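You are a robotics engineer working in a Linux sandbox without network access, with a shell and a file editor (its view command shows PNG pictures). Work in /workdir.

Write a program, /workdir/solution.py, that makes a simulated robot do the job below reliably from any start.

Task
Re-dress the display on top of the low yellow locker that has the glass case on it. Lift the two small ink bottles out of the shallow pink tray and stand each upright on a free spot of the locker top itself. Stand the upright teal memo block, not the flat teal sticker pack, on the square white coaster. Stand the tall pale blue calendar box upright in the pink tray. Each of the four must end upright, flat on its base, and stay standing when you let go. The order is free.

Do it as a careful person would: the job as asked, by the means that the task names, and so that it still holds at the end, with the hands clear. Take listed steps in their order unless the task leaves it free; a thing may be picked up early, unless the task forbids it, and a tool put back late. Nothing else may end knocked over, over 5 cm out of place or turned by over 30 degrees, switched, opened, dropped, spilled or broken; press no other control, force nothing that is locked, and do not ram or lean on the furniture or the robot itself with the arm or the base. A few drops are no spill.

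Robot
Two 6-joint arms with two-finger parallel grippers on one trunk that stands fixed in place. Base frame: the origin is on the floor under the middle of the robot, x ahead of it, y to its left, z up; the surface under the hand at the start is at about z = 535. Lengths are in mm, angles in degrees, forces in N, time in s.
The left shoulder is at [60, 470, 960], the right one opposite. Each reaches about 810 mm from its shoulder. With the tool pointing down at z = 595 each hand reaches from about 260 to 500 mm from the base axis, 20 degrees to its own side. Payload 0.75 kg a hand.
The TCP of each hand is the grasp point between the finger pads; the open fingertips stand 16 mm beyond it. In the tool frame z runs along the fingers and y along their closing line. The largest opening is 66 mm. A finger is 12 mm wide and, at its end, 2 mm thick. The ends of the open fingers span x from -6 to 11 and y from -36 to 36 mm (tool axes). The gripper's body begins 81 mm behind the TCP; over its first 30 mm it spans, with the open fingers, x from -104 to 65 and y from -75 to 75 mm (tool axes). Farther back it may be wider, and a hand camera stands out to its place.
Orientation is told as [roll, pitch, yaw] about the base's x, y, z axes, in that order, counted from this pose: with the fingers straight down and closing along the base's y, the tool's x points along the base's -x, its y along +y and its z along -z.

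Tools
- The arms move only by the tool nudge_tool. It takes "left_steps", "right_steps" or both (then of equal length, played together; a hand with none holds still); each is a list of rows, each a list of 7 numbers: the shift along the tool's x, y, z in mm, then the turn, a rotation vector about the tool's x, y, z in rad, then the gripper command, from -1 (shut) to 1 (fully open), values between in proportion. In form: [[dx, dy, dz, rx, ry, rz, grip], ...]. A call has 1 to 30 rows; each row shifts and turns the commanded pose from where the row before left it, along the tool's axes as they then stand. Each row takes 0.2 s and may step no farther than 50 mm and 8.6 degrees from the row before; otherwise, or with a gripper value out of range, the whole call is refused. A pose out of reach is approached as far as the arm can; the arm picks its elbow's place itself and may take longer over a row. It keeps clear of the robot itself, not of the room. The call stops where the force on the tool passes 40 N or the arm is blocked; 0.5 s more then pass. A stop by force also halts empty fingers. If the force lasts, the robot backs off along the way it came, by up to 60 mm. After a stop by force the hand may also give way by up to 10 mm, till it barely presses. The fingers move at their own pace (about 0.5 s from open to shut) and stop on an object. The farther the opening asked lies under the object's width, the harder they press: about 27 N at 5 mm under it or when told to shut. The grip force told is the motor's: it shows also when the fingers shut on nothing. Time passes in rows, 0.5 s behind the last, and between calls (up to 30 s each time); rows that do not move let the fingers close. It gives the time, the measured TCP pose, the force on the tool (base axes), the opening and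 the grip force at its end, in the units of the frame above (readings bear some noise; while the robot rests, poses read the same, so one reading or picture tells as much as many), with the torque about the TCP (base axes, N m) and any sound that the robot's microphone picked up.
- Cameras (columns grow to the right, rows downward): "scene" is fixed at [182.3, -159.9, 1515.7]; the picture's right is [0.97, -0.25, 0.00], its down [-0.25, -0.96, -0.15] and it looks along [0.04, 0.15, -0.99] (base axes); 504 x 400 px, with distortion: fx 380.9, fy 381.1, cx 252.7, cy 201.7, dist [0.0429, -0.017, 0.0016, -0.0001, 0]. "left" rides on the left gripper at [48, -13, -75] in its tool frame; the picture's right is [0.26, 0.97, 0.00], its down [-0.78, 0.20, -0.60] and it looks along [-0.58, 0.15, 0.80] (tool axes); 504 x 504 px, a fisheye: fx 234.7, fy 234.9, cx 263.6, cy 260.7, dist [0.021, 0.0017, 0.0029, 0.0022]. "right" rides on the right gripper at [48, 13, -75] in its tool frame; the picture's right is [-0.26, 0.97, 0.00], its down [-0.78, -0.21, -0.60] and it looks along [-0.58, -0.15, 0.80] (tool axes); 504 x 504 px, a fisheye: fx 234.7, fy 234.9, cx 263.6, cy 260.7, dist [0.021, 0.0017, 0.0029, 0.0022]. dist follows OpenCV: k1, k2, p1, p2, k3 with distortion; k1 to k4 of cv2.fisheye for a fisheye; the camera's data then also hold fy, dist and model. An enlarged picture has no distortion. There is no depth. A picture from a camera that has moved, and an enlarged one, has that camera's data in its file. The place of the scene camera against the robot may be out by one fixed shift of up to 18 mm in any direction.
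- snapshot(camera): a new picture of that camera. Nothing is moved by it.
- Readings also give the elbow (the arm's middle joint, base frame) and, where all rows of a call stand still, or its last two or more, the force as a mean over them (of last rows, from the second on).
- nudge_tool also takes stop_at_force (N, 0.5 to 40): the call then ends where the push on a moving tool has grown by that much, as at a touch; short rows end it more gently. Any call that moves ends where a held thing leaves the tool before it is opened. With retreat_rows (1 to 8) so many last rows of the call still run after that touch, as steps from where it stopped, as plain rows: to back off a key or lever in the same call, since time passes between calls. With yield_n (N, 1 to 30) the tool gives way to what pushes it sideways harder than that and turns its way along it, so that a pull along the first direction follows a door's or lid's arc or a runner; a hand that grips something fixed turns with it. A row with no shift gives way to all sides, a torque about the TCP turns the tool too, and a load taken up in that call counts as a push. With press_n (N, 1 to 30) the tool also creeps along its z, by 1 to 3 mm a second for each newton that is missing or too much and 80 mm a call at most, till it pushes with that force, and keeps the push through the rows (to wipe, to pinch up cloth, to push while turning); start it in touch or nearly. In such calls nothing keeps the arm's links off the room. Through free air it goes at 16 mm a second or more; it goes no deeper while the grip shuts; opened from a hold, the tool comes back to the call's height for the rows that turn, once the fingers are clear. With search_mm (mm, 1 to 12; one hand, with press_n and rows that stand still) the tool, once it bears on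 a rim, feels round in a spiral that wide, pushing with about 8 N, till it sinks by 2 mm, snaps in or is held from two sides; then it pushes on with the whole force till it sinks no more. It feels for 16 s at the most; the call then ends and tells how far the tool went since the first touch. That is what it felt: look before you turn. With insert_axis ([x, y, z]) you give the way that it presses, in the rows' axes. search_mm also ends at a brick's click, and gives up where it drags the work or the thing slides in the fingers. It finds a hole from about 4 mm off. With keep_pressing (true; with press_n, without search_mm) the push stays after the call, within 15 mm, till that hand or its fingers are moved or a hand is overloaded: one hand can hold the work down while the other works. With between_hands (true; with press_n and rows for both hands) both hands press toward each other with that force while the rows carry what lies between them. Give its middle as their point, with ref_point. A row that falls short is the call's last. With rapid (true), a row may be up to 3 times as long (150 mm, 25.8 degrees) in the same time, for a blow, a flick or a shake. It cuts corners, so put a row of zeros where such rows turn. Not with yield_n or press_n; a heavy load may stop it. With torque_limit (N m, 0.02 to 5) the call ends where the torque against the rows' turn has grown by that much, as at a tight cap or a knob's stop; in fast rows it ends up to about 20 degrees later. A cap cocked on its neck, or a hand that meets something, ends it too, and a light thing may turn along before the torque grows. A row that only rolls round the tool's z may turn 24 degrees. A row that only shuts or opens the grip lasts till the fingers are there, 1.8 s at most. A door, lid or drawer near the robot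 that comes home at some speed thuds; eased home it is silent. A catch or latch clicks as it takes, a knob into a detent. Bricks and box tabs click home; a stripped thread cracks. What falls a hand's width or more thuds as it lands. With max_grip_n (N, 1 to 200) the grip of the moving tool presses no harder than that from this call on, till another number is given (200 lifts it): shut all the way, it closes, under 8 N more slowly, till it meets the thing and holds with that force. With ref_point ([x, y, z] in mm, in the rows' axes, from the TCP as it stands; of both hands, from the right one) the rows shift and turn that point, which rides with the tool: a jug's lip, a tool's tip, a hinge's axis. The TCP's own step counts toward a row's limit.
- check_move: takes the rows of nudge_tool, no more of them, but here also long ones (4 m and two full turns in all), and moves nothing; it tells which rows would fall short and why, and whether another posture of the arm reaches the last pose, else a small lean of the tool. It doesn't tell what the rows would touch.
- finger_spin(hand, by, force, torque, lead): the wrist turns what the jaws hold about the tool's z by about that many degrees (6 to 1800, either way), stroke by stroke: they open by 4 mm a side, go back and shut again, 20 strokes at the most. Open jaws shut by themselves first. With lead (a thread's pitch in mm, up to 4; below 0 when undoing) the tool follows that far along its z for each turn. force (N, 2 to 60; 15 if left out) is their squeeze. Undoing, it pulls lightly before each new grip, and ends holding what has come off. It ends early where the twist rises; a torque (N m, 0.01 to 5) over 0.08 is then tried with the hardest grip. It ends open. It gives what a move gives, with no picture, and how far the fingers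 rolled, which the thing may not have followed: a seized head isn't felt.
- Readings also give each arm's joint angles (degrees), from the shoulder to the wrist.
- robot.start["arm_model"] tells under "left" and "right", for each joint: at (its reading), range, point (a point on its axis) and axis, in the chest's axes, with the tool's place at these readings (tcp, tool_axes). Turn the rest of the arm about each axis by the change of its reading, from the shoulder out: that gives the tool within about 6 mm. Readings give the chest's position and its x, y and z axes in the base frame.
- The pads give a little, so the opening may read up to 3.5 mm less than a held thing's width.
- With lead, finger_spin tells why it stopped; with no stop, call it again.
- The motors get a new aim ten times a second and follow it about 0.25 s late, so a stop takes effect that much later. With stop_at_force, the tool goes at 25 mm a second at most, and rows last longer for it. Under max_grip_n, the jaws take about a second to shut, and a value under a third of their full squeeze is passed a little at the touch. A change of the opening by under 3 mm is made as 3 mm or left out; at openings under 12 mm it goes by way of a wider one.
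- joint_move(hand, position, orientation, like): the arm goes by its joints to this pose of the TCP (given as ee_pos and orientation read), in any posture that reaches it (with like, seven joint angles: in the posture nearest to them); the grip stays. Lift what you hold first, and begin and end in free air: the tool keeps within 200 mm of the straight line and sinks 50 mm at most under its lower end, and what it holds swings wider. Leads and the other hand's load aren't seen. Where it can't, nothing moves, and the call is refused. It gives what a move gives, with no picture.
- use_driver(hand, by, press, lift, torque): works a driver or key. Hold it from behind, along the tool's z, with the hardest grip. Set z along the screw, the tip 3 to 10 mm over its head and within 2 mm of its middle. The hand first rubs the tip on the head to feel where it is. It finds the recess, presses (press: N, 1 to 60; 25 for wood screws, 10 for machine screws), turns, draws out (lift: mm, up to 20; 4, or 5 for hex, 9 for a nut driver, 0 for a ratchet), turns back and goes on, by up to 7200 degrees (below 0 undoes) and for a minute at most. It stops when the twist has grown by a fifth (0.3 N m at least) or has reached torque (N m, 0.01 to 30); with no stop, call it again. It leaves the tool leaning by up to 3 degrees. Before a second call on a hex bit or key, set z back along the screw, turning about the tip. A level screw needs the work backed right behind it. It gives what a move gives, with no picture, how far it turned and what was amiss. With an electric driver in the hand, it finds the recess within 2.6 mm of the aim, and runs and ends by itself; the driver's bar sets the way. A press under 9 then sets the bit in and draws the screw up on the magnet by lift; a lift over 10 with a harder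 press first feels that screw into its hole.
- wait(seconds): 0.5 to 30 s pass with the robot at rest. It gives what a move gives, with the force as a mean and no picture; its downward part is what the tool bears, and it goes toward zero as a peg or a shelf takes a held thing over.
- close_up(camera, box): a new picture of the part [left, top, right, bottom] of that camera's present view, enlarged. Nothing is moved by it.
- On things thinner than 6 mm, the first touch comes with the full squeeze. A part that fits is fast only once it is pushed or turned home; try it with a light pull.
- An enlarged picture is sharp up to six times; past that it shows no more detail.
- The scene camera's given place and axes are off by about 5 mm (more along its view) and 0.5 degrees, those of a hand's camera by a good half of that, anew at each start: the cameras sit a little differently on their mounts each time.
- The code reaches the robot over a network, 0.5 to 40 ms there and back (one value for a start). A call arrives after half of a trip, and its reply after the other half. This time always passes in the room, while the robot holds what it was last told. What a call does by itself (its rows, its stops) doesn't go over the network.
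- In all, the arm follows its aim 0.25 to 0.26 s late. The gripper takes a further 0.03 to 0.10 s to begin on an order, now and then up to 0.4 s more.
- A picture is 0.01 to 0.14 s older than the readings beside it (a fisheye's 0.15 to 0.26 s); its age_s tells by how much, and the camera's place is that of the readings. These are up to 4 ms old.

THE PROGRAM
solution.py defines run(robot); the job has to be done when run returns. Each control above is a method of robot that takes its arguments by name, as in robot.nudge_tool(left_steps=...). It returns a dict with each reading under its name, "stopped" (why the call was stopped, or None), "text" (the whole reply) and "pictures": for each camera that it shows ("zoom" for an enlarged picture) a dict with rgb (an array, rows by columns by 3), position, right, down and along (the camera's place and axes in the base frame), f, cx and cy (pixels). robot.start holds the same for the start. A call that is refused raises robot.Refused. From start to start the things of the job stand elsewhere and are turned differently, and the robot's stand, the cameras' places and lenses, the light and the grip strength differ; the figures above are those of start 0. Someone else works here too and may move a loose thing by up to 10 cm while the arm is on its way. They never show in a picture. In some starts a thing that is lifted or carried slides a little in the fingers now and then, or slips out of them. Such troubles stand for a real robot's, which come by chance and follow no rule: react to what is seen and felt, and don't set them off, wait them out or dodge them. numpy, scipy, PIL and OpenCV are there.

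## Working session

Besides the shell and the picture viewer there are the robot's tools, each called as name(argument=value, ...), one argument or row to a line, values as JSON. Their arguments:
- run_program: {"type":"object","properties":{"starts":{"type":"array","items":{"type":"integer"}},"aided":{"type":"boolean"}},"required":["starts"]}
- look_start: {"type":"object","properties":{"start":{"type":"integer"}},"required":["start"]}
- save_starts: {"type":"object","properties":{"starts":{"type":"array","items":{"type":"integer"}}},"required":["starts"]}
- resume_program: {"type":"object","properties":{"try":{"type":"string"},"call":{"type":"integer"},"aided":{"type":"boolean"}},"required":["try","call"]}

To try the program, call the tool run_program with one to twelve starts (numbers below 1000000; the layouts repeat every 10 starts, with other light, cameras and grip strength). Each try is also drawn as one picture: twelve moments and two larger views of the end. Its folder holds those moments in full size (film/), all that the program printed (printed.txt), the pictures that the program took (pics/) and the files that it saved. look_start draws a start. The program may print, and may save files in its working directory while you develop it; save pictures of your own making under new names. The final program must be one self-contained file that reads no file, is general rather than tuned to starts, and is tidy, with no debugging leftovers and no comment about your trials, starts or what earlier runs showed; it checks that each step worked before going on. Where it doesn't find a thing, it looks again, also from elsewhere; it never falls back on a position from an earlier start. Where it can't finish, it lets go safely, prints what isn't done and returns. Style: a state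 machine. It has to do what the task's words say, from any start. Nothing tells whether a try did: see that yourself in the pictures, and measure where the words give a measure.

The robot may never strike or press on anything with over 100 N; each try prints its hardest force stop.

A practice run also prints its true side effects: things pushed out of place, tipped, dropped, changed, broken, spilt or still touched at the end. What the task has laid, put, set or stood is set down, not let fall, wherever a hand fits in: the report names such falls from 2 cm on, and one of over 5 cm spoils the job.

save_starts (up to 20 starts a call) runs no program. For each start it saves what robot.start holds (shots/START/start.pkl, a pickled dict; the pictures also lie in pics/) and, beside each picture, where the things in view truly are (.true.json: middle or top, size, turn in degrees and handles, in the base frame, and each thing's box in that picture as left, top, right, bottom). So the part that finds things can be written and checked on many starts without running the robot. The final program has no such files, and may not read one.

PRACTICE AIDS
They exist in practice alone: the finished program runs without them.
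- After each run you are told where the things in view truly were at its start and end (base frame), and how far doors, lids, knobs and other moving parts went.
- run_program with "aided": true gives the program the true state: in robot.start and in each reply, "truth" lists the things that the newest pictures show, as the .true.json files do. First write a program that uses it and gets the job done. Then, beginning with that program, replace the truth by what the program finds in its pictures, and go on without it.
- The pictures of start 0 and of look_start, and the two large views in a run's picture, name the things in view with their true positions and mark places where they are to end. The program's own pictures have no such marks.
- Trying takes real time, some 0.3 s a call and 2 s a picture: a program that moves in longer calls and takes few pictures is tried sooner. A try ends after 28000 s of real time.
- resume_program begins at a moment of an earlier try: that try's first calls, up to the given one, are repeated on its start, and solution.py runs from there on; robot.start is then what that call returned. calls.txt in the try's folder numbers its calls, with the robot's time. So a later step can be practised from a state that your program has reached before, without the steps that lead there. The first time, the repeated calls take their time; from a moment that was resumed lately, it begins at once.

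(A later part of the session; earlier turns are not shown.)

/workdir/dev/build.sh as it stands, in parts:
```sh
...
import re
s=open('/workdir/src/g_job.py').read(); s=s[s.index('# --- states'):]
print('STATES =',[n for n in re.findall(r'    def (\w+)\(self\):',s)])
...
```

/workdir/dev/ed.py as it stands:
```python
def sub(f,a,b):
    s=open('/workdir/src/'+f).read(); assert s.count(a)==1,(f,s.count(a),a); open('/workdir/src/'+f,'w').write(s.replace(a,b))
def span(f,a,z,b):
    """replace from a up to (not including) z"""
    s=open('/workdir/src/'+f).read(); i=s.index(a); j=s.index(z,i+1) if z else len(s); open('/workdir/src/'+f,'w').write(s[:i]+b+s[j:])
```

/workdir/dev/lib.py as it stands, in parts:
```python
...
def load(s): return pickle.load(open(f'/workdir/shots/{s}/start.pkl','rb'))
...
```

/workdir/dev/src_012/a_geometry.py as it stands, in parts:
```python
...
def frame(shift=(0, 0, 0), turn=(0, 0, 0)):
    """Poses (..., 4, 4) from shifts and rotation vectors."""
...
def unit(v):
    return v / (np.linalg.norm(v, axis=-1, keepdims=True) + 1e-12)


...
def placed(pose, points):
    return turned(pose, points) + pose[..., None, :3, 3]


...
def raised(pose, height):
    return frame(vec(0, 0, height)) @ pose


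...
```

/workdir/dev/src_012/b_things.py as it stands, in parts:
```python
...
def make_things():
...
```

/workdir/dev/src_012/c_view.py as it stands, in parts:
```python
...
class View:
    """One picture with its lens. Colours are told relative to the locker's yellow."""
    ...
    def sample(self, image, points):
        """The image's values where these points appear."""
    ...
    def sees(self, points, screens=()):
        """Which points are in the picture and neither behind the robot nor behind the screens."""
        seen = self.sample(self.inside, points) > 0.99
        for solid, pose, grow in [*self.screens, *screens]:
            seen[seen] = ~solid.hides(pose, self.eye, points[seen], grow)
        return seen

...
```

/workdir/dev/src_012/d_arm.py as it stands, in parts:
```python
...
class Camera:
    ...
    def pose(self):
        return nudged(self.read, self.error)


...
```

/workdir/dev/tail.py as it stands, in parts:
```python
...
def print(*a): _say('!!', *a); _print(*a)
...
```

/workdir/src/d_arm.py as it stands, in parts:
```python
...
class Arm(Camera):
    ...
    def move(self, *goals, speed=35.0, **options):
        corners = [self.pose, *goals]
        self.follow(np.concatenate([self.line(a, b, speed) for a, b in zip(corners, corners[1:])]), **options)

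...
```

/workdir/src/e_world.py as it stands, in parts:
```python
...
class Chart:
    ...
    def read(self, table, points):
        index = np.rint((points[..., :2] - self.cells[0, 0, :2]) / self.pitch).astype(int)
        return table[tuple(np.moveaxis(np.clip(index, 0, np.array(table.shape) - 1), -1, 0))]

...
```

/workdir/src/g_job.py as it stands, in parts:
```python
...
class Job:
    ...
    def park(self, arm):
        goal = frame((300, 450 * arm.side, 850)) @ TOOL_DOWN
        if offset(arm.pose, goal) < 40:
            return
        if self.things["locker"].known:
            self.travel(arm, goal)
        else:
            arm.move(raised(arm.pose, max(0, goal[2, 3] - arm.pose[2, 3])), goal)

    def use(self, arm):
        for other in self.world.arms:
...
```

```bash
cd /workdir && ls runs | tail -30 && cat dev/lib.py && cat dev/t_map.py && cat dev/rep.py dev/holds.py dev/dbg.py dev/lg.sh
```

```text
011_start10
011_start11
011_start12
011_start13
011_start15
011_start16
011_start17
011_start18
011_start28
011_start3
011_start5
011_start9
012_start10
012_start15
012_start17
012_start28
012_start30
012_start31
012_start32
012_start33
012_start34
012_start36
012_start39
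012_start5
013_start40
013_start41
013_start42
013_start44
013_start46
013_start49
import json,pickle,numpy as np,cv2,glob,os
from scipy.spatial.transform import Rotation as Rot
def Rz(a):
    c,s=np.cos(a),np.sin(a); return np.array([[c,-s,0],[s,c,0],[0,0,1.]])
def camR(p):
    R=np.array([p['right'],p['down'],p['along']],float).T
    u,_,v=np.linalg.svd(R); return u@v
def proj(p,P,R=None,t=None):
    R=camR(p) if R is None else R; t=np.array(p['position']) if t is None else t
    q=(np.asarray(P,float)-t)@R
    m=p.get('model'); fy=p.get('fy',p['f'])
    if m=='fisheye':
        r=np.hypot(q[...,0],q[...,1])+1e-12; th=np.arctan2(r,q[...,2]); k=p['dist']
        d=th*(1+k[0]*th**2+k[1]*th**4+k[2]*th**6+k[3]*th**8)
        x,y=q[...,0]/r*d,q[...,1]/r*d
    else:
        x,y=q[...,0]/q[...,2],q[...,1]/q[...,2]
        if m=='radial':
            k1,k2,p1,p2,k3=p['dist']; r2=x*x+y*y; g=1+k1*r2+k2*r2**2+k3*r2**3
            x,y=x*g+2*p1*x*y+p2*(r2+2*x*x),y*g+p1*(r2+2*y*y)+2*p2*x*y
    return np.stack([x*p['f']+p['cx'],y*fy+p['cy']],-1)
def boxedges(c,s,yaw):
    V=np.array([[i,j,k] for i in(-.5,.5) for j in(-.5,.5) for k in(-.5,.5)])*s
    V=V@Rz(np.radians(yaw)).T+c
    return [(V[a],V[b]) for a in range(8) for b in range(a) if bin(a^b).count('1')==1]
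def truth(s):
    th={}
    for c in ['scene','left','right']:
        for t in json.load(open(f'/workdir/shots/{s}/pics/000_{c}.true.json'))['things']:
            th[(t['name'],tuple(t.get('centre',t.get('top'))))]=t
    return list(th.values())
def load(s): return pickle.load(open(f'/workdir/shots/{s}/start.pkl','rb'))
def overlay(p,things,k=2,R=None,t=None):
    im=cv2.resize(np.ascontiguousarray(p['rgb'][:,:,::-1]),None,fx=k,fy=k,interpolation=cv2.INTER_CUBIC)
    for th in things:
        if 'top' in th: E=boxedges(np.array(th['top']),np.array(th['size']+[0]),th['yaw'])
        elif th['tilt']>20: continue
        else: E=boxedges(np.array(th['centre']),np.array(th['size']),th['yaw'])
        for a,b in E:
            uv=(proj(p,np.linspace(a,b,40),R,t)+.5)*k-.5
            if np.abs(uv).max()<1e4: cv2.polylines(im,[np.int32(uv*16)],False,(0,0,255),1,cv2.LINE_AA,4)
    return im
src=open('/workdir/dev/t_plan.py').read().split("if __name__")[0]; exec(src)
ims=[]; ORD=os.environ.get('ORD','y')
def px(p): return (int((380-p[1])*.55+0),int((660-p[0])*.55))
for s in range(10):
    w=world(s); P=Planner(w); im=np.full((260,520,3),255,np.uint8)
    for t in w.known:
        for so in t.solids[:2] if not t.small else t.solids[:1]:
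            h=cv2.convexHull(np.array([px(p) for p in placed(t.pose,so.corners)],np.int32)); cv2.polylines(im,[h],True,(0,0,0) if t.top>TOP+20 else (200,120,200),1)
    for c in Chart.cells[::2,::2][w.chart.to_clutter[::2,::2]==0]: cv2.circle(im,px(c),0,(128,128,128))
    O=list(BASES); O[:2]=sorted(O[:2],key=lambda n:w.things[n].pose[1,3] if ORD=='y' else P.pick(w.things[n],w.things['locker'])[0])
    for n,col in zip(O,((0,0,255),(255,0,0),(0,160,0),(160,160,0))):
        t0=time.time(); t,b=w.things[n],w.things[BASES[n]]; cost,arm,g=P.pick(t,b)
        if cost>=BARRED: continue
        arm.read=g; arm.opening=40; w.attach(arm,t); arm.read=raised(g,TOP+LIFT-t.bottom); w.refresh()
        goal=P.delivery(arm,b)
        if goal is None: print('NONE'); w.detach(arm); continue
        end=goal@inverse(t.hold); rc,r=P.route(arm,raised(end,TOP+LIFT-goal[2,3]))
        cv2.polylines(im,[np.array([px((c@t.hold)[:3,3]) for c in [g]+r])],False,col,1); cv2.circle(im,px(goal[:3,3]),10,col,1)
        way=np.concatenate([arm.line(a,b,10) for a,b in zip([arm.pose]+r,r)]+[[g,end]]); gap=min(gaps(so,way@l,o,x.pose).min() for so,l in arm.parts()+[(t.solids[0],t.hold)] for x in w.known if x is not t and x.top>TOP+20 for o in x.hard if placed(x.pose,o.corners)[:,2].max()>TOP+20)
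        cv2.putText(im,'%s%d z%d g%d h%d'%(arm.name[0],cost,max(c[2,3] for c in r)-end[2,3],gap,end[2,3]-goal[2,3]),(5+128*O.index(n),252),0,.42,col,1); print(s,n[:3],arm.name[0],'c%d+%d z%d gap%d h%d lean%d %.1fs'%(cost,rc,max(c[2,3] for c in r)-end[2,3],gap,end[2,3]-goal[2,3],np.degrees(np.arccos(min(1,-g[2,2]))),time.time()-t0),end=' | ' if n[0]!='m' else '\n')
        arm.read=end; w.detach(arm); arm.read=backed(end,100); arm.opening=66
    cv2.putText(im,str(s),(5,15),0,.5,(0,0,0),1); ims.append(im)
sheet(ims,3)
"""rep.py RUN: summary of aided runs"""
import sys,glob,pickle,numpy as np,re
np.set_printoptions(precision=0,suppress=True,linewidth=200)
for run in sorted(glob.glob(f'/workdir/runs/{sys.argv[1]}*')):
    D=pickle.load(open(run+'/log.pkl','rb')); txt=open(run+'/log.txt').read(); out=[run.split('/')[-1],'%d calls'%len(D['log'])]
    T=D['log'][-1][2].get('truth')
    if T:
        g=lambda n:[x for x in T if x['name']==n]
        for a,b in (('memo block','coaster'),('boxed desk calendar','nib drying tray')):
            if g(a) and g(b):
                A,B=g(a)[0],g(b)[0]; d=np.subtract(A['centre'],B['centre']); y=np.radians(A['yaw']); c,s=np.cos(y),np.sin(y)
                out.append('%s (%.0f,%.0f) y%.0f z%d t%d'%(a[:3],c*d[0]+s*d[1],c*d[1]-s*d[0],(A['yaw']-B['yaw']+45)%90-45,A['centre'][2],A['tilt']))
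        out+=['bot %s t%d'%(np.array(x['centre']),x['tilt']) for x in g('ink bottle')]
    print(' | '.join(out))
    L=txt.split('\n'); last=''
    for l in L:
        if l.startswith('#'): last=l.split()[0]
        if l.startswith('!!') or 'Error' in l: print('    ',last,l[:170])
    print('     picks:',' '.join(re.sub(r'pick (\w{3}).* cost (\d+)\.\d ?(\w?).*',r'\1\2\3',l) for l in L if l.startswith('pick')))
"""holds.py RUN [name]: true height of the held thing under the TCP, call by call"""
import sys,glob,pickle,numpy as np
for run in sorted(glob.glob(f'/workdir/runs/{sys.argv[1]}*')):
    D=pickle.load(open(run+'/log.pkl','rb')); cur=None; out=[]
    def flush():
        if out and (len(sys.argv)<3 or sys.argv[2] in cur): print(run[-11:],cur[:9],' '.join(out))
        out.clear()
    for i,(name,k,r) in enumerate(D['log']):
        if name=='snapshot': continue
        h=next((h for h in('left','right') if h+'_steps' in k),None)
        if not h or k[h+'_steps'][-1][6]>0: flush(); continue
        p=np.array(r[h+'_ee_pos']); T=[x for x in r.get('truth',[]) if x['name'] in('ink bottle','memo block','boxed desk calendar')]
        if not T: continue
        x=min(T,key=lambda x:np.linalg.norm(np.array(x['centre'])-p))
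        d=np.linalg.norm(np.array(x['centre'])-p)
        if not out: cur=x['name']; d0=p[2]-x['centre'][2]; t0=r['time']; out.append('#%d F%.0f'%(i+1,r[h+'_grip_force']))
        else: out.append('%.0fs:%d/%d'%(r['time']-t0,p[2]-x['centre'][2]-d0,x['tilt']))
    flush()
"""dbg.py run call...: print searches of the replay at these calls"""
src=open('/workdir/dev/est.py').read().split("if __name__")[0]; exec(src)
IM=[]; want=set(map(int,sys.argv[2:])); N=[0]; D6=np.array([1,1,1,57,57,57])
_look=World.look; _retry=World.retry; _search=World.search
def look(w,*a):
    import inspect; N[0]=inspect.stack()[1].frame.f_locals['n']
    if N[0]>max(want): sys.exit()
    _look(w,*a)
    if N[0] in want: print('#',N[0],*['hold %s %d/%d'%(difference(np.eye(4),inverse(x.load.hold))*D6,100*x.load.sighting,100*x.load.visible) for x in w.arms if x.load])
def search(w,v,t):
    if N[0] in want: print('  search',t.name,'%d/%d'%(100*t.sighting,100*t.visible),difference(np.eye(4),inverse(t.hold))*D6 if w.holder(t) else '')
    return _search(w,v,t)
def retry(w,c,v,t,p,tot):
    f=w.fit; res=[]
    def fit(*a):
        r=f(*a); res.append((t.sighting,t.visible,t.pose)); N[0] in want and t.size and IM.append(drawn(w,v,.87,gamma=.75)) ; sheet(IM[:6],3) if IM else 0; return r
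    w.fit=fit; r=_retry(w,c,v,t,p,tot); del w.fit
    sh=(lambda p:difference(np.eye(4),inverse(p)@c.pose)*D6) if w.holder(t) else lambda p:np.r_[p[:3,3],yawof(p),p[2,2]]
    if N[0] in want: print('   retry',sh(p),'->',sh(res[0][2]),'%d/%d'%(100*res[0][0],100*res[0][1]),r is not None)
    return r
World.look,World.search,World.retry=look,search,retry
one(glob.glob('/workdir/runs/'+sys.argv[1])[0])
#!/bin/bash
# lg.sh RUN from to : log lines between calls, without the puts
awk -v a=$2 -v b=$3 '/^#/{n=substr($1,2)+0} n>=a && n<=b' /workdir/runs/$1*/log.txt | grep -v "^  put \(pink\|teal\|low\|tall\)" | cut -c1-${W:-190} | sed 's/  */ /g'
```

```bash
cd /workdir && cat > /tmp/sp.py <<'E'
exec(open('/workdir/dev/env.py').read())
P=[]
for s in range(60):
    st=pickle.load(open(f'/workdir/shots/{s}/start.pkl','rb'))
    P.append(np.r_[s,st['left_ee_pos'],st['right_ee_pos'],st['left_orientation'],st['right_orientation']])
P=np.array(P); print(P.min(0)); print(P.max(0))
print(P[np.maximum(P[:,1],P[:,4])>440][:,:7])
for r in sorted(glob.glob('/workdir/runs/012*')):
    t=open(r+'/log.txt').read()
    print(r[-8:],[l for l in t.split('\n') if l.startswith('end locker')])
E
python3 /tmp/sp.py | head -60
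```

```text
[   0.   283.7   22.3  764.   328.  -387.8  769.6    0.4    0.2   -0.2   -0.7    0.5    0. ]
[  59.   516.8  227.2  872.8  505.5 -169.   875.1    1.1    0.9    0.    -0.2    1.1    0.3]
[[   1.   452.6  164.8  863.1  475.1 -247.8  819.6]
 [   2.   399.4  120.9  863.5  459.8 -226.6  839.1]
 [   3.   398.7  119.7  791.9  440.6 -233.3  875.1]
 [   4.   338.4  101.6  868.4  462.3 -308.4  856. ]
 [  11.   340.3   94.   834.7  490.9 -242.6  779. ]
 [  12.   516.8  227.2  783.9  463.2 -226.3  788. ]
 [  20.   286.1   42.9  868.1  487.2 -311.1  795.4]
 [  23.   434.5  171.4  801.7  471.3 -303.1  794.1]
 [  25.   455.9  139.   824.7  410.3 -221.1  858.1]
 [  31.   392.2  141.   789.8  445.  -207.6  865.7]
 [  33.   443.9  182.   850.9  463.5 -265.8  775.8]
 [  34.   504.1  209.7  830.1  450.6 -209.6  827. ]
 [  35.   445.7  180.4  846.5  378.  -175.2  836.9]
 [  39.   338.2  100.5  851.2  466.5 -269.5  799.3]
 [  41.   398.5  123.7  844.4  475.3 -258.5  786. ]
 [  43.   442.5  180.3  816.8  384.  -259.1  820.4]
 [  44.   395.3  131.9  780.5  468.1 -281.2  813.2]
 [  46.   397.5  123.2  774.7  505.5 -306.2  789.3]
 [  51.   394.1  135.7  775.3  485.2 -232.4  859. ]
 [  52.   462.   201.3  847.7  359.7 -211.6  816.1]
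 [  54.   445.6  181.6  861.   436.8 -242.1  769.7]
 [  55.   447.8  174.5  834.7  431.2 -244.7  772.8]
 [  59.   421.2  161.8  825.1  480.  -261.3  780.3]]
_start10 ['end locker [ 402.4 -181.3  534.4] -0']
_start15 ['end locker [ 395.3 -135.1  534.4] -0']
_start17 ['end locker [ 410.6 -193.9  534.3] 0']
_start28 ['end locker [ 431.3 -199.8  534.4] -0']
_start30 ['end locker [ 411.5 -193.1  534.2] -0']
_start31 ['end locker [ 445.9 -144.3  534.4] 0']
_start32 ['end locker [ 459.8 -175.1  534.9] -0']
_start33 ['end locker [ 469.6 -134.   534.6] -0']
_start34 ['end locker [ 453.8 -132.6  534.6] 0']
_start36 ['end locker [ 416.4 -204.3  534.4] 0']
_start39 ['end locker [ 462.9 -126.9  534.8] -0']
2_start5 ['end locker [ 400.  -131.8  534.4] 0']
```

```bash
cd /workdir && python3 - <<'E'
exec(open('dev/ed.py').read())
sub('g_job.py','''        else:
            arm.move(raised(arm.pose, max(0, goal[2, 3] - arm.pose[2, 3])), goal)
''','''        else:  # the shelf may be close, so draw straight back before rising
            back = frame((min(0, 390 - arm.pose[0, 3]), 0, 0)) @ arm.pose
            arm.move(back, raised(back, max(0, goal[2, 3] - back[2, 3])), goal)
''')
E
dev/lg.sh 013_start40 15 60 | head -80; COLS=3 SZ=420 python3 dev/show.py 013_start40 22 26 32 36 43 48
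```

```text
#15 move r 2 [ 368.7 -191.7 610. ] err [ 0.9 -0. -0.7 0.1 -0.2 -0.2] F [ 10.1 7.6 -14.7] w 66.0
#16 move r 2 [ 368.7 -191.7 610. ] err [-2.7 -1.1 0.3 -0.2 0.5 0.1] F [ 4.8 3.4 -11.9] w 66.0
#17 look r 0.6s [-7.7 4.8 -0.7 2. -0.7 -6. ] loc 21/13 tra 91/70 coa 44/100 mem 73/57 whi 55/86 bla 80/68 tea 53/100 pin 34/100 tal 100/25
#18 move r 2 [ 368.6 -191.7 610. ] err [-1. 1.3 0.9 -0.2 -0. 0.3] F [-9.4 -7.9 8.2] w 66.0
#19 move r 2 [ 368.6 -191.7 610. ] err [ 0.9 0.9 0.8 0.2 -0.1 -0.3] F [-7.7 -5.2 8.4] w 66.0
#20 move r 2 [ 368.6 -191.7 610. ] err [ 2. 0.3 0.6 0. -0.5 0.2] F [-0.9 -1.7 4.7] w 66.0
#21 move r 2 [ 368.6 -191.7 610. ] err [-0.2 -0.5 -0.1 -0.1 0.1 0.2] F [-1.2 -0.6 5.4] w 66.0
 put black-capped bottle [ 368.6 -192. 539. ] yaw 15 up 1.00 
#22 look r 1.5s [-7.8 5. -0.8 2.1 -0.7 -6. ] loc 22/12 tra 84/68 coa 44/100 mem 78/57 whi 60/86 bla 77/70 tea 53/100 pin 38/100 tal 100/33
#23 move r 8 [ 368.6 -191.9 562. ] err [0.1 1.2 0.4 0.2 0.4 0.1] F [-9.4 -8.3 12.7] w 66.0
#24 move r 2 [ 368.6 -191.9 562. ] err [ 1.4 1.6 -0.1 0. -0.2 -0.4] F [ 4.1 3. -2. ] w 66.0
#25 move r 2 [ 368.6 -191.9 562. ] err [-0.6 0. -1. -0.1 -0.2 -0.1] F [ 10.6 9.9 -14.5] w 66.0
 put coaster [295. -35. 535.] yaw 16 up 1.00 
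 put coaster [285. -35. 535.] yaw 32 up 1.00 
#26 look r 1.4s [-7.3 5.1 -0.6 2.1 -0.7 -6.1] tra 88/56 coa 16/81 mem 87/20 whi 66/61 bla 89/63 tea 53/100 pin 30/100 tal 88/25
== take
 put black-capped bottle [ 368. -191.9 539. ] yaw 15 up 1.00 
== lift
#28 move r 5 [ 368. -191.6 586.5] err [ 0.7 0.5 -1.7 -0.1 0.1 -0.1] F [ 9.5 9.1 -16.9] w 41.1
#29 move r 2 [ 368. -191.6 586.5] err [-1.7 -1.5 -0.2 -0.1 0.1 0. ] F [ 11.9 11.3 -16.9] w 41.1
#30 move r 2 [ 368. -191.6 586.5] err [-0.2 -1.3 0.2 -0.2 -0.1 0.1] F [-8.5 -7.3 8.3] w 41.1
#31 move r 2 [ 368. -191.6 586.5] err [ 1. 0.1 0.9 -0. -0.1 0.1] F [-8.7 -8.4 8.4] w 41.1
 put black-capped bottle [ 370. -195.1 563.1] yaw 15 up 1.00 
 put black-capped bottle [ 368.2 -183.9 547. ] yaw 14 up 0.91 
#32 look r 2.5s [-7.2 4.5 -0.6 2.1 -0.7 -6.1] tra 86/47 coa 65/52 whi 66/61 bla 86/39 tea 53/100 pin 65/100 hold [ -9. -0.1 40.5 -112.5 111.9 -18.3]
!! lift: the black-capped bottle does not sit in the fingers as it did
== recover
== try_again
 put black-capped bottle [ 367.1 -183.8 546.6] yaw 14 up 0.91 
 put black-capped bottle [ 371.3 -186.9 550.9] yaw 14 up 0.90 
 put black-capped bottle [ 369.3 -179.1 535. ] yaw 14 up 0.90 
 put black-capped bottle [ 376.1 -190.3 542.4] yaw 16 up 0.94 
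#34 look r 2.8s [-7.3 4.2 -0.6 2.1 -0.7 -6.1] tra 90/45 coa 70/52 whi 65/59 bla 71/36 tea 53/100 pin 69/100 hold [ -9.1 -0.2 40.7 -112.6 111.9 -18.1]
== set_aside
#35 move r 12 [ 365.7 -182.3 585.8] err [-0.5 -0.2 0.3 -0.3 0.1 -0.5] F [-10.8 -13.5 11.4] w 41.1
== set_down
 put black-capped bottle [ 366.2 -192.8 545.2] yaw 34 up 1.00 
 put black-capped bottle [ 367.8 -189.9 541.3] yaw 35 up 0.99 
#36 look r 2.0s [-11.6 5.1 -3.8 3.4 -1.6 -5.2] tra 100/43 cal 100/24 whi 73/59 bla 72/47 hold [ -9.4 -2.3 42.3 -112.2 111.8 -17.7]
#37 move r 2 [ 364.1 -182.8 587.5] err [ 0.3 1.8 -0.7 0.1 0. 0.3] F [-10. -14.2 9.5] w 41.1
#38 move r 2 [ 364.1 -182.8 587.5] err [ 0.2 0. -1.4 -0. -0. 0.1] F [ 6.8 8.1 -14.8] w 41.1
#39 move r 2 [ 364.1 -182.8 587.5] err [ 0.1 0. -1.1 -0. -0. 0. ] F [ 5.6 6.2 -13.6] w 41.1
 put black-capped bottle [ 367. -192.6 543.8] yaw 34 up 1.00 
#40 look r 0.4s [-11.6 4.8 -3.8 3.2 -1.6 -5.2] tra 100/45 cal 100/28 whi 76/56 bla 83/47 hold [ -9.7 -2.9 43.3 -112.4 111.9 -17.7]
#41 move r 2 [ 363.6 -183.3 588.6] err [ 0.7 1.1 -0.1 -0.1 0.1 -0.2] F [ 11.5 13.8 -17.8] w 41.1
#42 move r 2 [ 363.6 -183.3 588.6] err [-0.2 1. 0.5 0.2 0.1 -0.1] F [ 10.1 14.8 -17. ] w 41.1
 put black-capped bottle [ 366.7 -191.6 545.7] yaw 34 up 1.00 
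#43 look r 1.7s [-11.6 4.9 -3.7 3.1 -1.6 -5.3] tra 95/45 cal 100/28 whi 76/56 bla 77/47 hold [ -9.7 -2.9 43.2 -112.4 111.9 -17.7]
#44 move r 4 [ 363.6 -183.4 585.3] err [ 1.3 2. 1. 0.2 -0.4 0.1] F [-10.6 -13.9 10.7] w 41.1
#45 move r 4 [ 363.6 -183.4 582.3] err [0.9 0.8 2. 0.1 0. 0.2] F [-8.1 -8.7 10.8] w 41.1
== release
 put black-capped bottle [ 368.2 -189.8 539. ] yaw 34 up 1.00 
#47 move r 13 [ 350.1 -144.6 675.7] err [-1.9 -1.4 -4. -0.6 0.3 -0.2] F [ 1.3 0.5 -9. ] w 66.0
 put black-capped bottle [ 356.7 -181.5 539. ] yaw 37 up 1.00 
 put black-capped bottle [ 357. -183. 539.] yaw 24 up 1.00 
 put black-capped bottle [ 360. -180. 539.] yaw -52 up 1.00 
 put black-capped bottle [ 357. -183. 539.] yaw 56 up 1.00 
#48 look r 3.7s [-12.1 4.4 -3.2 3.2 -1.5 -5.2] loc 82/16 tra 100/86 coa 84/86 cal 80/50 whi 94/84 bla 78/52 tea 70/38 low 100/27
== choose
pick black-capped bottle 1.0s cost 12.2 right at [ 356.7 -181.5 539. ] tool z [-0.13, 0.17, -0.98] q [ 37.9 14.2 79.6 24.5 28.7 -117.4]
== approach
 route 0.0s cost 0 [ 348. -148. 688.] [ 372. -202. 688.]
#49 move r 12 [ 372.4 -202.2 688.3] err [ 1.9 3.4 2. 0.7 -0.4 0.1] F [ 9.5 8. -6.8] w 66.0
 put black-capped bottle [ 356.4 -181.8 539. ] yaw 37 up 1.00 
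#50 look r 3.3s [-6.4 1.8 1.3 0.8 0. -6.2] loc 39/21 tra 73/93 coa 67/81 cal 100/20 whi 81/86 bla 68/56 tea 75/30 low 100/55
#51 move r 12 [ 362.4 -189.8 613. ] err [-1. 1. 0.3 -0.2 0.3 0.3] F [-8.6 -7.7 9.2] w 66.0
#52 move r 2 [ 362.4 -189.8 613. ] err [ 0.3 0.5 -0.5 0.1 -0.1 -0. ] F [ 5.2 3.5 -4.3] w 66.0
 put coaster [262.3 67.4 535.8] yaw 20 up 1.00 
 put black-capped bottle [ 356.5 -181.9 539. ] yaw 37 up 1.00 
#53 look r 3.6s [-5.7 2.3 0.3 0.4 -0.2 -6.2] loc 25/16 tra 91/75 coa 31/100 whi 60/79 bla 76/59 tea 71/26 low 100/13
#54 move r 2 [ 365.6 -193.9 612.9] err [-0.2 -0.2 0.3 -0.1 0.3 -0.5] F [-12.3 -7.2 9.5] w 66.0
 put coaster [262.2 67.5 535.8] yaw 20 up 1.00 
 put black-capped bottle [ 359.4 -186.2 538.9] yaw 40 up 1.00 
#55 look r 3.5s [-6. 2.4 0.3 0.3 -0.3 -6.2] loc 25/16 tra 91/72 coa 26/100 whi 68/72 bla 75/63 low 100/13
#56 move r 8 [ 359.4 -186.2 565.9] err [ 1.2 1.2 0.6 0.2 -0.1 0.5] F [-9.4 -7.6 12. ] w 66.0
#57 move r 2 [ 359.4 -186.2 565.9] err [ 0.9 1.8 0.2 0.1 -0.4 -0.1] F [ 6.9 4.2 -0.8] w 66.0
#58 move r 2 [ 359.4 -186.2 565.9] err [ 0.7 0.6 -0.4 -0.2 -0.2 0.1] F [0.9 2.4 0.6] w 66.0
 put black-capped bottle [ 359.4 -186.3 538.8] yaw 40 up 1.00 
#59 look r 3.4s [-5.7 2.8 0.3 0.6 -0.2 -6.2] loc 4/11 tra 100/47 coa 19/68 whi 57/43 bla 44/40
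!! approach: the black-capped bottle is not seen where it should be
```

View /workdir/view/o.png

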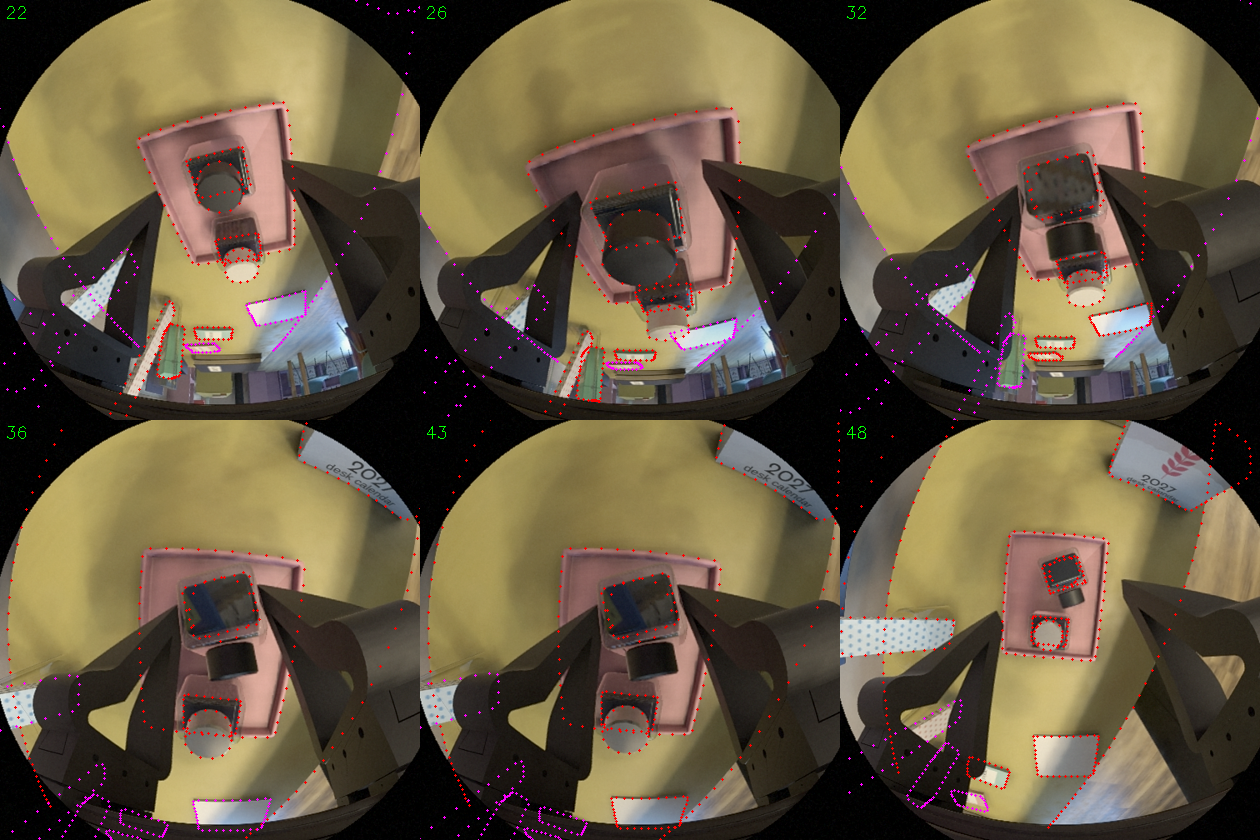

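```bash
cd /workdir && cat > dev/slips.py <<'E'
"""slips.py RUN: jumps of the held thing in the fingers"""
import sys,glob,pickle,numpy as np
for run in sorted(glob.glob(f'/workdir/runs/{sys.argv[1]}*')):
    try: D=pickle.load(open(run+'/log.pkl','rb'))
    except Exception: continue
    prev=None; out=[]; t0=None
    for i,(name,k,r) in enumerate(D['log']):
        if name=='snapshot': continue
        h=next((h for h in('left','right') if h+'_steps' in k),None)
        if not h or k[h+'_steps'][-1][6]>0: prev=None; continue
        p=np.array(r[h+'_ee_pos']); T=[x for x in r.get('truth',[]) if x['name'] in('ink bottle','memo block','boxed desk calendar')]
        if not T: continue
        x=min(T,key=lambda x:np.linalg.norm(np.array(x['centre'])-p)); d=np.array(x['centre'])-p
        cur=(np.linalg.norm(d),d[2],x['tilt'],x['name'],r[h+'_gripper_width'],p)
        if prev and prev[3]==cur[3] and (abs(cur[1]-prev[1])>5 or abs(cur[2]-prev[2])>7):
            out.append('#%d %s dz%d t%d>%d w%.0f>%.0f%s'%(i+1,x['name'][:3],cur[1]-prev[1],prev[2],cur[2],prev[4],cur[4],' up%d'%(p[2]-prev[5][2])))
        prev=cur
    if out: print(run.split('/')[-1],' | '.join(out[:7]))
E
python3 dev/slips.py 0 | cut -c1-260 | head -70
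```

```text
Traceback (most recent call last):
  File "/workdir/dev/slips.py", line 7, in <module>
    for i,(name,k,r) in enumerate(D['log']):
                                  ~^^^^^^^
TypeError: list indices must be integers or slices, not str
```

```bash
cd /workdir && sed -i 's/    prev=None; out=\[\]; t0=None/    if not isinstance(D,dict): continue\n    prev=None; out=[]; t0=None/' dev/slips.py && python3 dev/slips.py 0 | cut -c1-260 | head -70
```

```text
Traceback (most recent call last):
  File "/workdir/dev/slips.py", line 8, in <module>
    for i,(name,k,r) in enumerate(D['log']):
          ^^^^^^^^^^
ValueError: not enough values to unpack (expected 3, got 1)
```

```bash
cd /workdir && sed -i 's/if not isinstance(D,dict): continue/if not isinstance(D,dict) or len(D["log"][0])!=3: continue/' dev/slips.py && python3 dev/slips.py 0 2>&1 | cut -c1-260 | head -70
```

```text
Traceback (most recent call last):
  File "/workdir/dev/slips.py", line 8, in <module>
    for i,(name,k,r) in enumerate(D['log']):
          ^^^^^^^^^^
ValueError: not enough values to unpack (expected 3, got 1)
```

```bash
cd /workdir && sed -i 's/len(D\["log"\]\[0\])!=3/any(len(e)!=3 for e in D["log"])/' dev/slips.py && python3 dev/slips.py 0 2>&1 | cut -c1-260 | head -70
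```

```text
008_start4 #33 ink dz0 t3>13 w41>41 up-18 | #37 ink dz0 t13>1 w41>41 up0
010_start2 #22 ink dz0 t0>11 w42>42 up5 | #81 ink dz0 t1>12 w33>33 up-1
010_start5 #83 ink dz0 t1>15 w33>33 up48 | #126 box dz-16 t0>7 w44>46 up2
010_start6 #76 ink dz-2 t0>18 w34>33 up6
010_start7 #34 ink dz0 t0>11 w44>44 up3
010_start9 #35 ink dz2 t0>13 w41>41 up1 | #107 ink dz-1 t1>15 w34>34 up1 | #144 box dz-29 t0>12 w45>45 up4 | #173 box dz-3 t0>12 w44>44 up11 | #291 box dz-26 t5>6 w44>44 up10 | #296 box dz-6 t11>12 w44>44 up12 | #301 box dz1 t12>0 w44>44 up-4
011_start10 #33 ink dz-46 t0>90 w41>0 up4 | #150 mem dz-29 t1>0 w30>30 up29 | #162 mem dz-75 t2>90 w30>0 up1
011_start15 #61 ink dz-27 t0>1 w34>25 up1
011_start17 #61 ink dz-20 t0>18 w41>41 up24
011_start5 #24 ink dz-6 t1>2 w41>41 up0
012_start15 #30 ink dz-15 t0>0 w41>41 up22 | #76 ink dz-6 t1>4 w42>41 up0 | #211 box dz-5 t0>1 w44>44 up0 | #221 box dz-7 t3>4 w44>44 up-1
012_start17 #186 mem dz-24 t0>0 w29>29 up24
012_start28 #20 ink dz-14 t0>0 w41>41 up23
012_start33 #172 mem dz-24 t2>3 w30>30 up2 | #204 mem dz-6 t1>3 w30>30 up1
012_start36 #147 mem dz-23 t1>1 w29>29 up23
012_start39 #76 ink dz-2 t2>10 w41>41 up0
013_start40 #28 ink dz-18 t0>40 w41>41 up23 | #35 ink dz-5 t40>64 w41>41 up1 | #102 ink dz0 t90>76 w41>41 up3 | #104 ink dz1 t76>63 w41>41 up0 | #123 ink dz32 t90>90 w0>0 up-32 | #127 ink dz-24 t90>90 w0>0 up24 | #128 ink dz-58 t90>90 w0>0 up58
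013_start41 #61 ink dz42 t0>0 w0>0 up-42 | #65 ink dz-22 t0>0 w0>0 up22 | #66 ink dz-79 t0>0 w0>0 up79 | #122 ink dz41 t0>0 w0>0 up-41 | #125 ink dz-19 t0>0 w0>0 up19 | #126 ink dz-78 t0>0 w0>0 up78
013_start42 #62 ink dz32 t0>0 w0>0 up-32 | #66 ink dz-21 t0>0 w0>0 up21 | #67 ink dz-80 t0>0 w0>0 up80 | #140 ink dz36 t0>0 w0>0 up-36 | #146 ink dz-23 t0>0 w0>0 up23 | #147 ink dz-80 t0>0 w0>0 up80
013_start44 #55 ink dz34 t0>0 w0>0 up-34 | #59 ink dz-26 t0>0 w0>0 up26 | #60 ink dz-79 t0>0 w0>0 up79 | #102 ink dz1 t0>9 w41>41 up-1 | #135 ink dz28 t0>0 w0>0 up-28 | #138 ink dz-22 t0>0 w0>0 up22 | #139 ink dz-73 t0>0 w0>0 up73
013_start46 #51 ink dz26 t0>0 w0>0 up-26 | #54 ink dz-24 t0>0 w0>0 up24 | #55 ink dz-80 t0>0 w0>0 up80 | #101 ink dz27 t0>0 w0>0 up-27 | #105 ink dz-24 t0>0 w0>0 up24 | #106 ink dz-80 t0>0 w0>0 up80
013_start49 #47 ink dz32 t0>0 w0>0 up-32 | #49 ink dz-26 t0>0 w0>0 up26 | #50 ink dz-78 t0>0 w0>0 up78 | #100 ink dz35 t0>0 w0>0 up-35 | #103 ink dz-29 t0>0 w0>0 up29 | #104 ink dz-73 t0>0 w0>0 up73
```

```bash
cd /workdir && cat > /tmp/faces.py <<'E'
exec(open('/workdir/dev/env.py').read())
R=[]
for run in sorted(glob.glob('/workdir/runs/012*'))[::1]:
    D=pickle.load(open(run+'/log.pkl','rb')); T={t.name:t for t in make_things()}
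    for i,(name,k,r) in enumerate(D['log']):
        if name!='snapshot' or k['camera']=='scene': continue
        b=r['belief']; v=None
        for nm,(pose,sg) in b['things'].items():
            if 'bottle' not in nm or sg<.75: continue
            if np.linalg.norm(pose[:3,3]-b['view'][:3,3])>230: continue
            if v is None: v=View(r['pictures'][k['camera']]); v.pose=b['view']
            for ax,h in ((0,17.75),(1,13.75),(2,14)):
                for s in (-1,1):
                    n=np.zeros(3); n[ax]=s; c=np.array([0,0,18.])+n*h
                    o=[a for a in range(3) if a!=ax]; P=[]
                    for a in(-1,0,1):
                        for bb in (-1,0,1):
                            p=c.copy(); p[o[0]]+=a*(17.75,13.75,14)[o[0]]*.7; p[o[1]]+=bb*(17.75,13.75,14)[o[1]]*.7; P.append(p)
                    P=placed(pose,np.array(P)); cos=unit(v.eye-P.mean(0))@pose[:3,:3]@n
                    if cos<.1: continue
                    ok=v.sees(P,[(T[nm].solids[2],pose,2)])
                    if ok.sum()<2: continue
                    R.append((ax,cos,v.sample(v.colours['not ground'],P[ok]).mean(),v.sample(v.colours['dark'],P[ok]).mean(),'white' in nm,pose[2,3]>537 and pose[2,3]<541))
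R=np.array(R,float); np.set_printoptions(precision=2)
for side in (0,1):
  for tr in (0,1):
    print('top' if not side else 'side','tray' if tr else 'else')
    for lo in np.arange(.1,1,.1):
        m=((R[:,0]<2)==side)&(R[:,1]>=lo)&(R[:,1]<lo+.1)&(R[:,5]==tr)
        if m.sum(): print('  %.1f n%d notground mean %.2f p10 %.2f dark %.2f'%(lo,m.sum(),R[m,2].mean(),np.percentile(R[m,2],10),R[m,3].mean()))
E
OMP_NUM_THREADS=1 python3 /tmp/faces.py | head -50; COLS=4 SZ=330 python3 dev/show.py 013_start40 '32@140,130,240' '32:not ground@140,130,240' '36@140,130,240' '36:not ground@140,130,240' '48@170,110,200' '48:not ground@170,110,200' '59@140,110,240' '59:not ground@140,110,240' 22@170,130,220 '22:not ground@170,130,220'  26@140,150,260 '26:not ground@140,150,260'
```

```text
top else
  0.3 n2 notground mean 0.99 p10 0.98 dark 0.99
  0.4 n6 notground mean 1.00 p10 1.00 dark 1.00
  0.5 n3 notground mean 1.00 p10 1.00 dark 1.00
  0.6 n45 notground mean 0.97 p10 0.85 dark 0.97
  0.7 n118 notground mean 0.99 p10 0.99 dark 0.94
  0.8 n81 notground mean 1.00 p10 1.00 dark 0.94
  0.9 n39 notground mean 1.00 p10 1.00 dark 0.96
top tray
  0.3 n1 notground mean 0.98 p10 0.98 dark 0.98
  0.4 n3 notground mean 0.89 p10 0.88 dark 0.89
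  0.5 n9 notground mean 0.96 p10 0.91 dark 0.96
  0.6 n17 notground mean 0.95 p10 0.85 dark 0.95
  0.7 n18 notground mean 1.00 p10 1.00 dark 0.98
  0.8 n33 notground mean 1.00 p10 1.00 dark 0.97
  0.9 n34 notground mean 0.99 p10 0.99 dark 0.99
side else
  0.1 n34 notground mean 0.34 p10 0.00 dark 0.26
  0.2 n57 notground mean 0.18 p10 0.00 dark 0.13
  0.3 n82 notground mean 0.23 p10 0.00 dark 0.13
  0.4 n84 notground mean 0.33 p10 0.00 dark 0.26
  0.5 n59 notground mean 0.64 p10 0.24 dark 0.59
  0.6 n25 notground mean 0.67 p10 0.21 dark 0.62
  0.7 n3 notground mean 0.46 p10 0.30 dark 0.46
side tray
  0.1 n24 notground mean 0.23 p10 0.00 dark 0.23
  0.2 n18 notground mean 0.10 p10 0.00 dark 0.08
  0.3 n21 notground mean 0.12 p10 0.00 dark 0.08
  0.4 n18 notground mean 0.14 p10 0.00 dark 0.10
  0.5 n16 notground mean 0.22 p10 0.00 dark 0.22
  0.6 n10 notground mean 0.58 p10 0.03 dark 0.58
  0.7 n10 notground mean 0.66 p10 0.09 dark 0.66
  0.8 n3 notground mean 0.93 p10 0.89 dark 0.93
```

View /workdir/view/o.png

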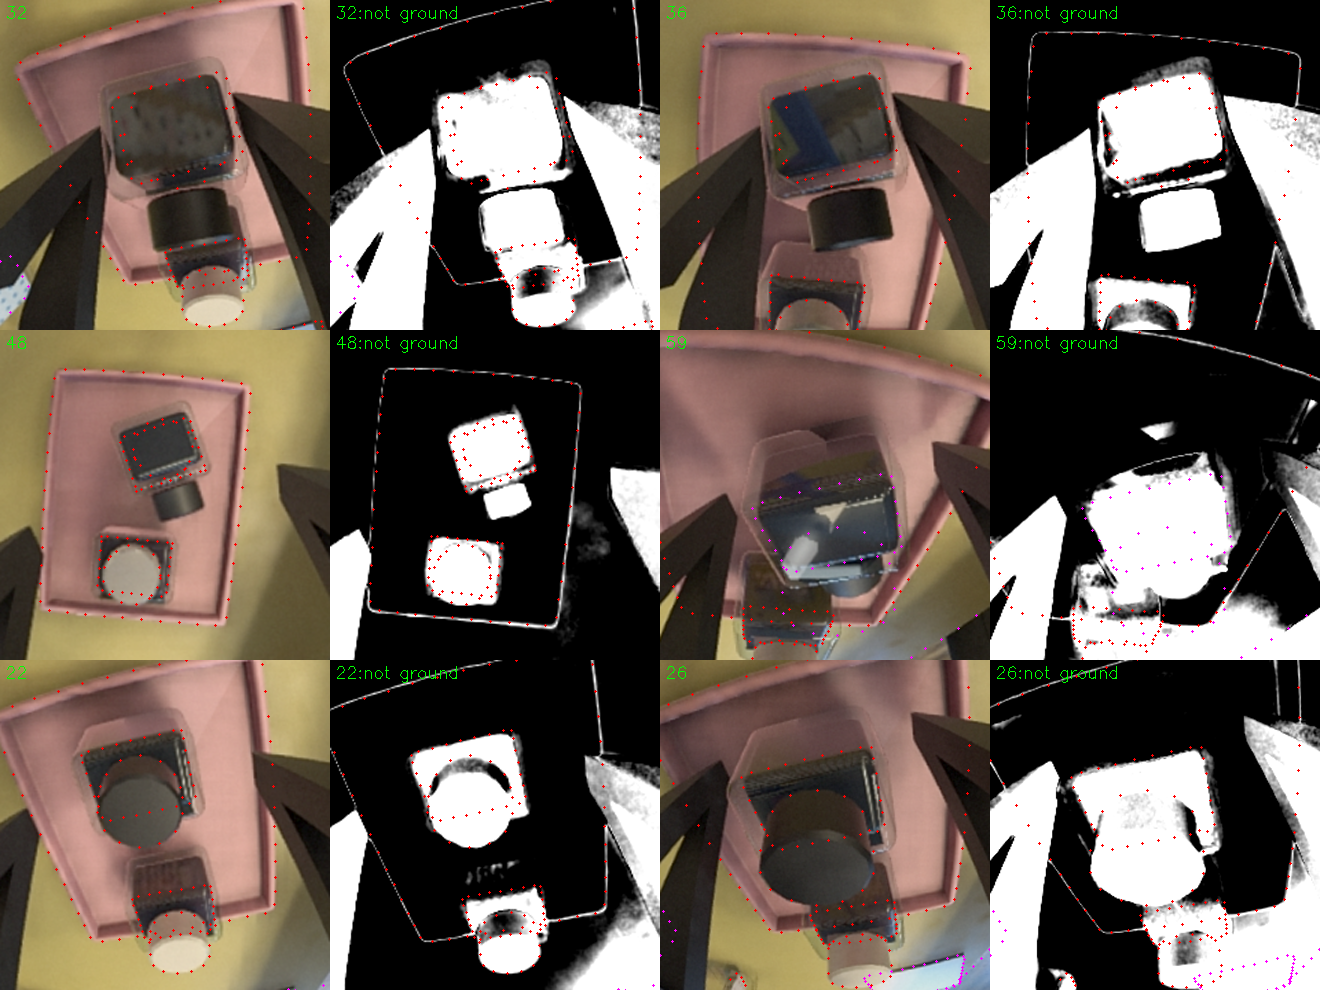

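```bash
cd /workdir && W=170 dev/lg.sh 013_start44 76 112 | grep -v "move\|route" | head -50; grep -n "^#.*look" runs/013_start44/log.txt | awk '{print $1}' | cut -d'#' -f2 | tr '\n' ' '
```

```text
#76 look r 0.3s [-9.6 14.6 -0.8 -0.9 0.4 1.1] loc 79/19 tra 97/93 coa 100/18 mem 95/57 cal 100/40 whi 80/81 tea 80/19 tal 100/50 low 100/41
#79 look r 0.2s [-9.6 15.1 -0.8 -1. 0.5 1.2] loc 95/12 tra 96/65 coa 100/18 mem 88/62 whi 80/70 tea 75/15 tal 100/50 low 100/25
 put white-capped bottle [399.4 -51.7 538.8] yaw 150 up 1.00 
#83 look r 1.0s [-9.4 15.2 -1.2 -1. 0.4 1.1] tra 100/32 coa 100/18 mem 76/62 whi 70/77 tea 75/15 tal 100/38 low 100/16
== take
 put white-capped bottle [399. -51.4 538.8] yaw 150 up 1.00 
== lift
 put white-capped bottle [398.5 -50.4 563.6] yaw 150 up 1.00 
 put white-capped bottle [398.9 -51.2 564.6] yaw 150 up 1.00 
 put white-capped bottle [406.8 -43.9 565.7] yaw 147 up 0.96 
#87 look r 2.2s [-9.3 15.2 -1.2 -1.1 0.5 1.1] tra 100/41 mem 70/25 whi 57/59 tal 100/41 hold [ 13. 0.6 36.1 -117.5 -117.6 18.5]
== carry
 put white-capped bottle [388. -85.6 566.4] yaw 168 up 1.00 
#89 look r 2.9s [-10. 16.6 -0.6 -0.6 0.5 1.2] tra 100/63 coa 100/26 mem 78/82 whi 68/56 tea 61/50 pin 35/53 tal 100/38 hold [ 13.7 0.7 35.6 -117.5 -117.7 
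 put white-capped bottle [ 375.9 -126.1 564.3] yaw -175 up 1.00 
#91 look r 2.4s [-11.1 15.5 -0.5 -0.4 0.4 1.3] tra 100/43 coa 100/94 mem 100/27 whi 65/52 tea 61/100 pin 23/100 hold [ 14.2 0.9 35.3 -117.6 -117.9 18.1]
 put white-capped bottle [ 364.7 -163. 565.7] yaw -156 up 1.00 
 put white-capped bottle [ 366.4 -157.1 572.9] yaw -157 up 0.99 
 put white-capped bottle [ 361.8 -167.6 568.2] yaw -154 up 0.93 
 put white-capped bottle [ 360. -150. 564.2] yaw -156 up 0.98 
#93 look r 2.4s [-11.2 14.9 -0. -0.2 0.3 1.4] loc 21/16 tra 76/35 coa 94/44 whi 71/47 hold [ 14.2 0.9 35.1 -117.7 -117.9 18. ]
 put white-capped bottle [ 353.4 -199.7 565.1] yaw -138 up 1.00 
 put white-capped bottle [ 340.2 -188. 569.5] yaw -137 up 0.99 
 put white-capped bottle [ 351.1 -195.5 572.1] yaw -138 up 1.00 
 put white-capped bottle [ 334.2 -181.4 575.6] yaw -136 up 0.91 
#95 look r 2.0s [-10.9 14.5 0.4 -0.2 0.3 1.3] tra 87/33 whi 46/34 low 85/19 hold [ 14.2 0.9 35.2 -117.8 -118. 17.9]
!! carry: the white-capped bottle does not sit in the fingers as it did
== recover
== try_again
 put white-capped bottle [ 353.6 -199.6 565.9] yaw -138 up 1.00 
 put white-capped bottle [ 337.9 -185.1 575. ] yaw -136 up 0.96 
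 put white-capped bottle [ 349.6 -193.5 572.8] yaw -138 up 1.00 
 put white-capped bottle [ 357.3 -202.2 572.7] yaw -138 up 0.98 
#97 look r 2.3s [-10.7 14.6 0.4 -0.2 0.4 1.3] tra 87/33 whi 28/31 low 100/19 hold [ 14.1 0.9 35.3 -117.8 -118. 17.9]
== lift
 put white-capped bottle [ 353.7 -199.3 566.1] yaw -138 up 1.00 
 put white-capped bottle [ 338.1 -185. 575.5] yaw -136 up 0.96 
 put white-capped bottle [ 349.9 -193.5 573.2] yaw -138 up 1.00 
 put white-capped bottle [ 361.2 -197.3 576.9] yaw -141 up 0.98 
#98 look r 2.2s [-10.6 14.6 0.5 -0.2 0.4 1.2] tra 87/33 whi 35/31 low 100/19 hold [ 13.9 0.9 35.6 -117.9 -118.1 17.8]
!! lift: the white-capped bottle does not sit in the fingers as it did
== recover
== try_again
 put white-capped bottle [ 354. -199. 567.] yaw -139 up 1.00 
 put white-capped bottle [ 355.9 -195.2 574.7] yaw -140 up 0.99 
#100 look r 1.8s [-10.6 14.6 0.4 -0.2 0.4 1.2] tra 73/39 whi 81/36 low 100/19 hold [ 10.3 -3. 28.1 -110. -112. 20.6]
== lift
#101 look r 0.2s [-10.5 14.5 0.4 -0.2 0.5 1.1] tra 78/39 whi 82/38 low 100/19 hold [ 10.5 -3. 27.9 -110. -112.1 20.6]
== carry
 put white-capped bottle [ 329.3 -219.4 575.4] yaw -170 up 1.00 
3 5 8 11 16 19 24 26 28 30 32 34 37 40 43 46 49 62 65 67 70 72 74 76 79 83 87 89 91 93 95 97 98 100 101 103 105 106 108 110 116 118 124 126 130 141 144 146 149 151 
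```

```bash
cd /workdir && COLS=4 SZ=330 python3 dev/show.py 013_start44 '83@130,170,260' '87@130,170,260' '87:not ground@130,170,260' '87:white@130,170,260' '93@130,170,260' '95@130,170,260' '95:not ground@130,170,260' '95:white@130,170,260' '100@130,170,260' '106@130,170,260' '106:not ground@130,170,260' '106:white@130,170,260'; grep "^pick" runs/013_start44/log.txt
```

```text
pick black-capped bottle 0.9s cost 9.4 right at [ 363.2 -112.5  539. ] tool z [0.05, 0.09, -0.99] q [ 47.1  13.1  75.    3.9  21.1 -14.4]
pick white-capped bottle 0.3s cost 21.5 right at [399.4 -51.7 538.8] tool z [0.16, 0.27, -0.95] q [ 47.9  10.1  66.   13.6  15.8 -22.9]
```

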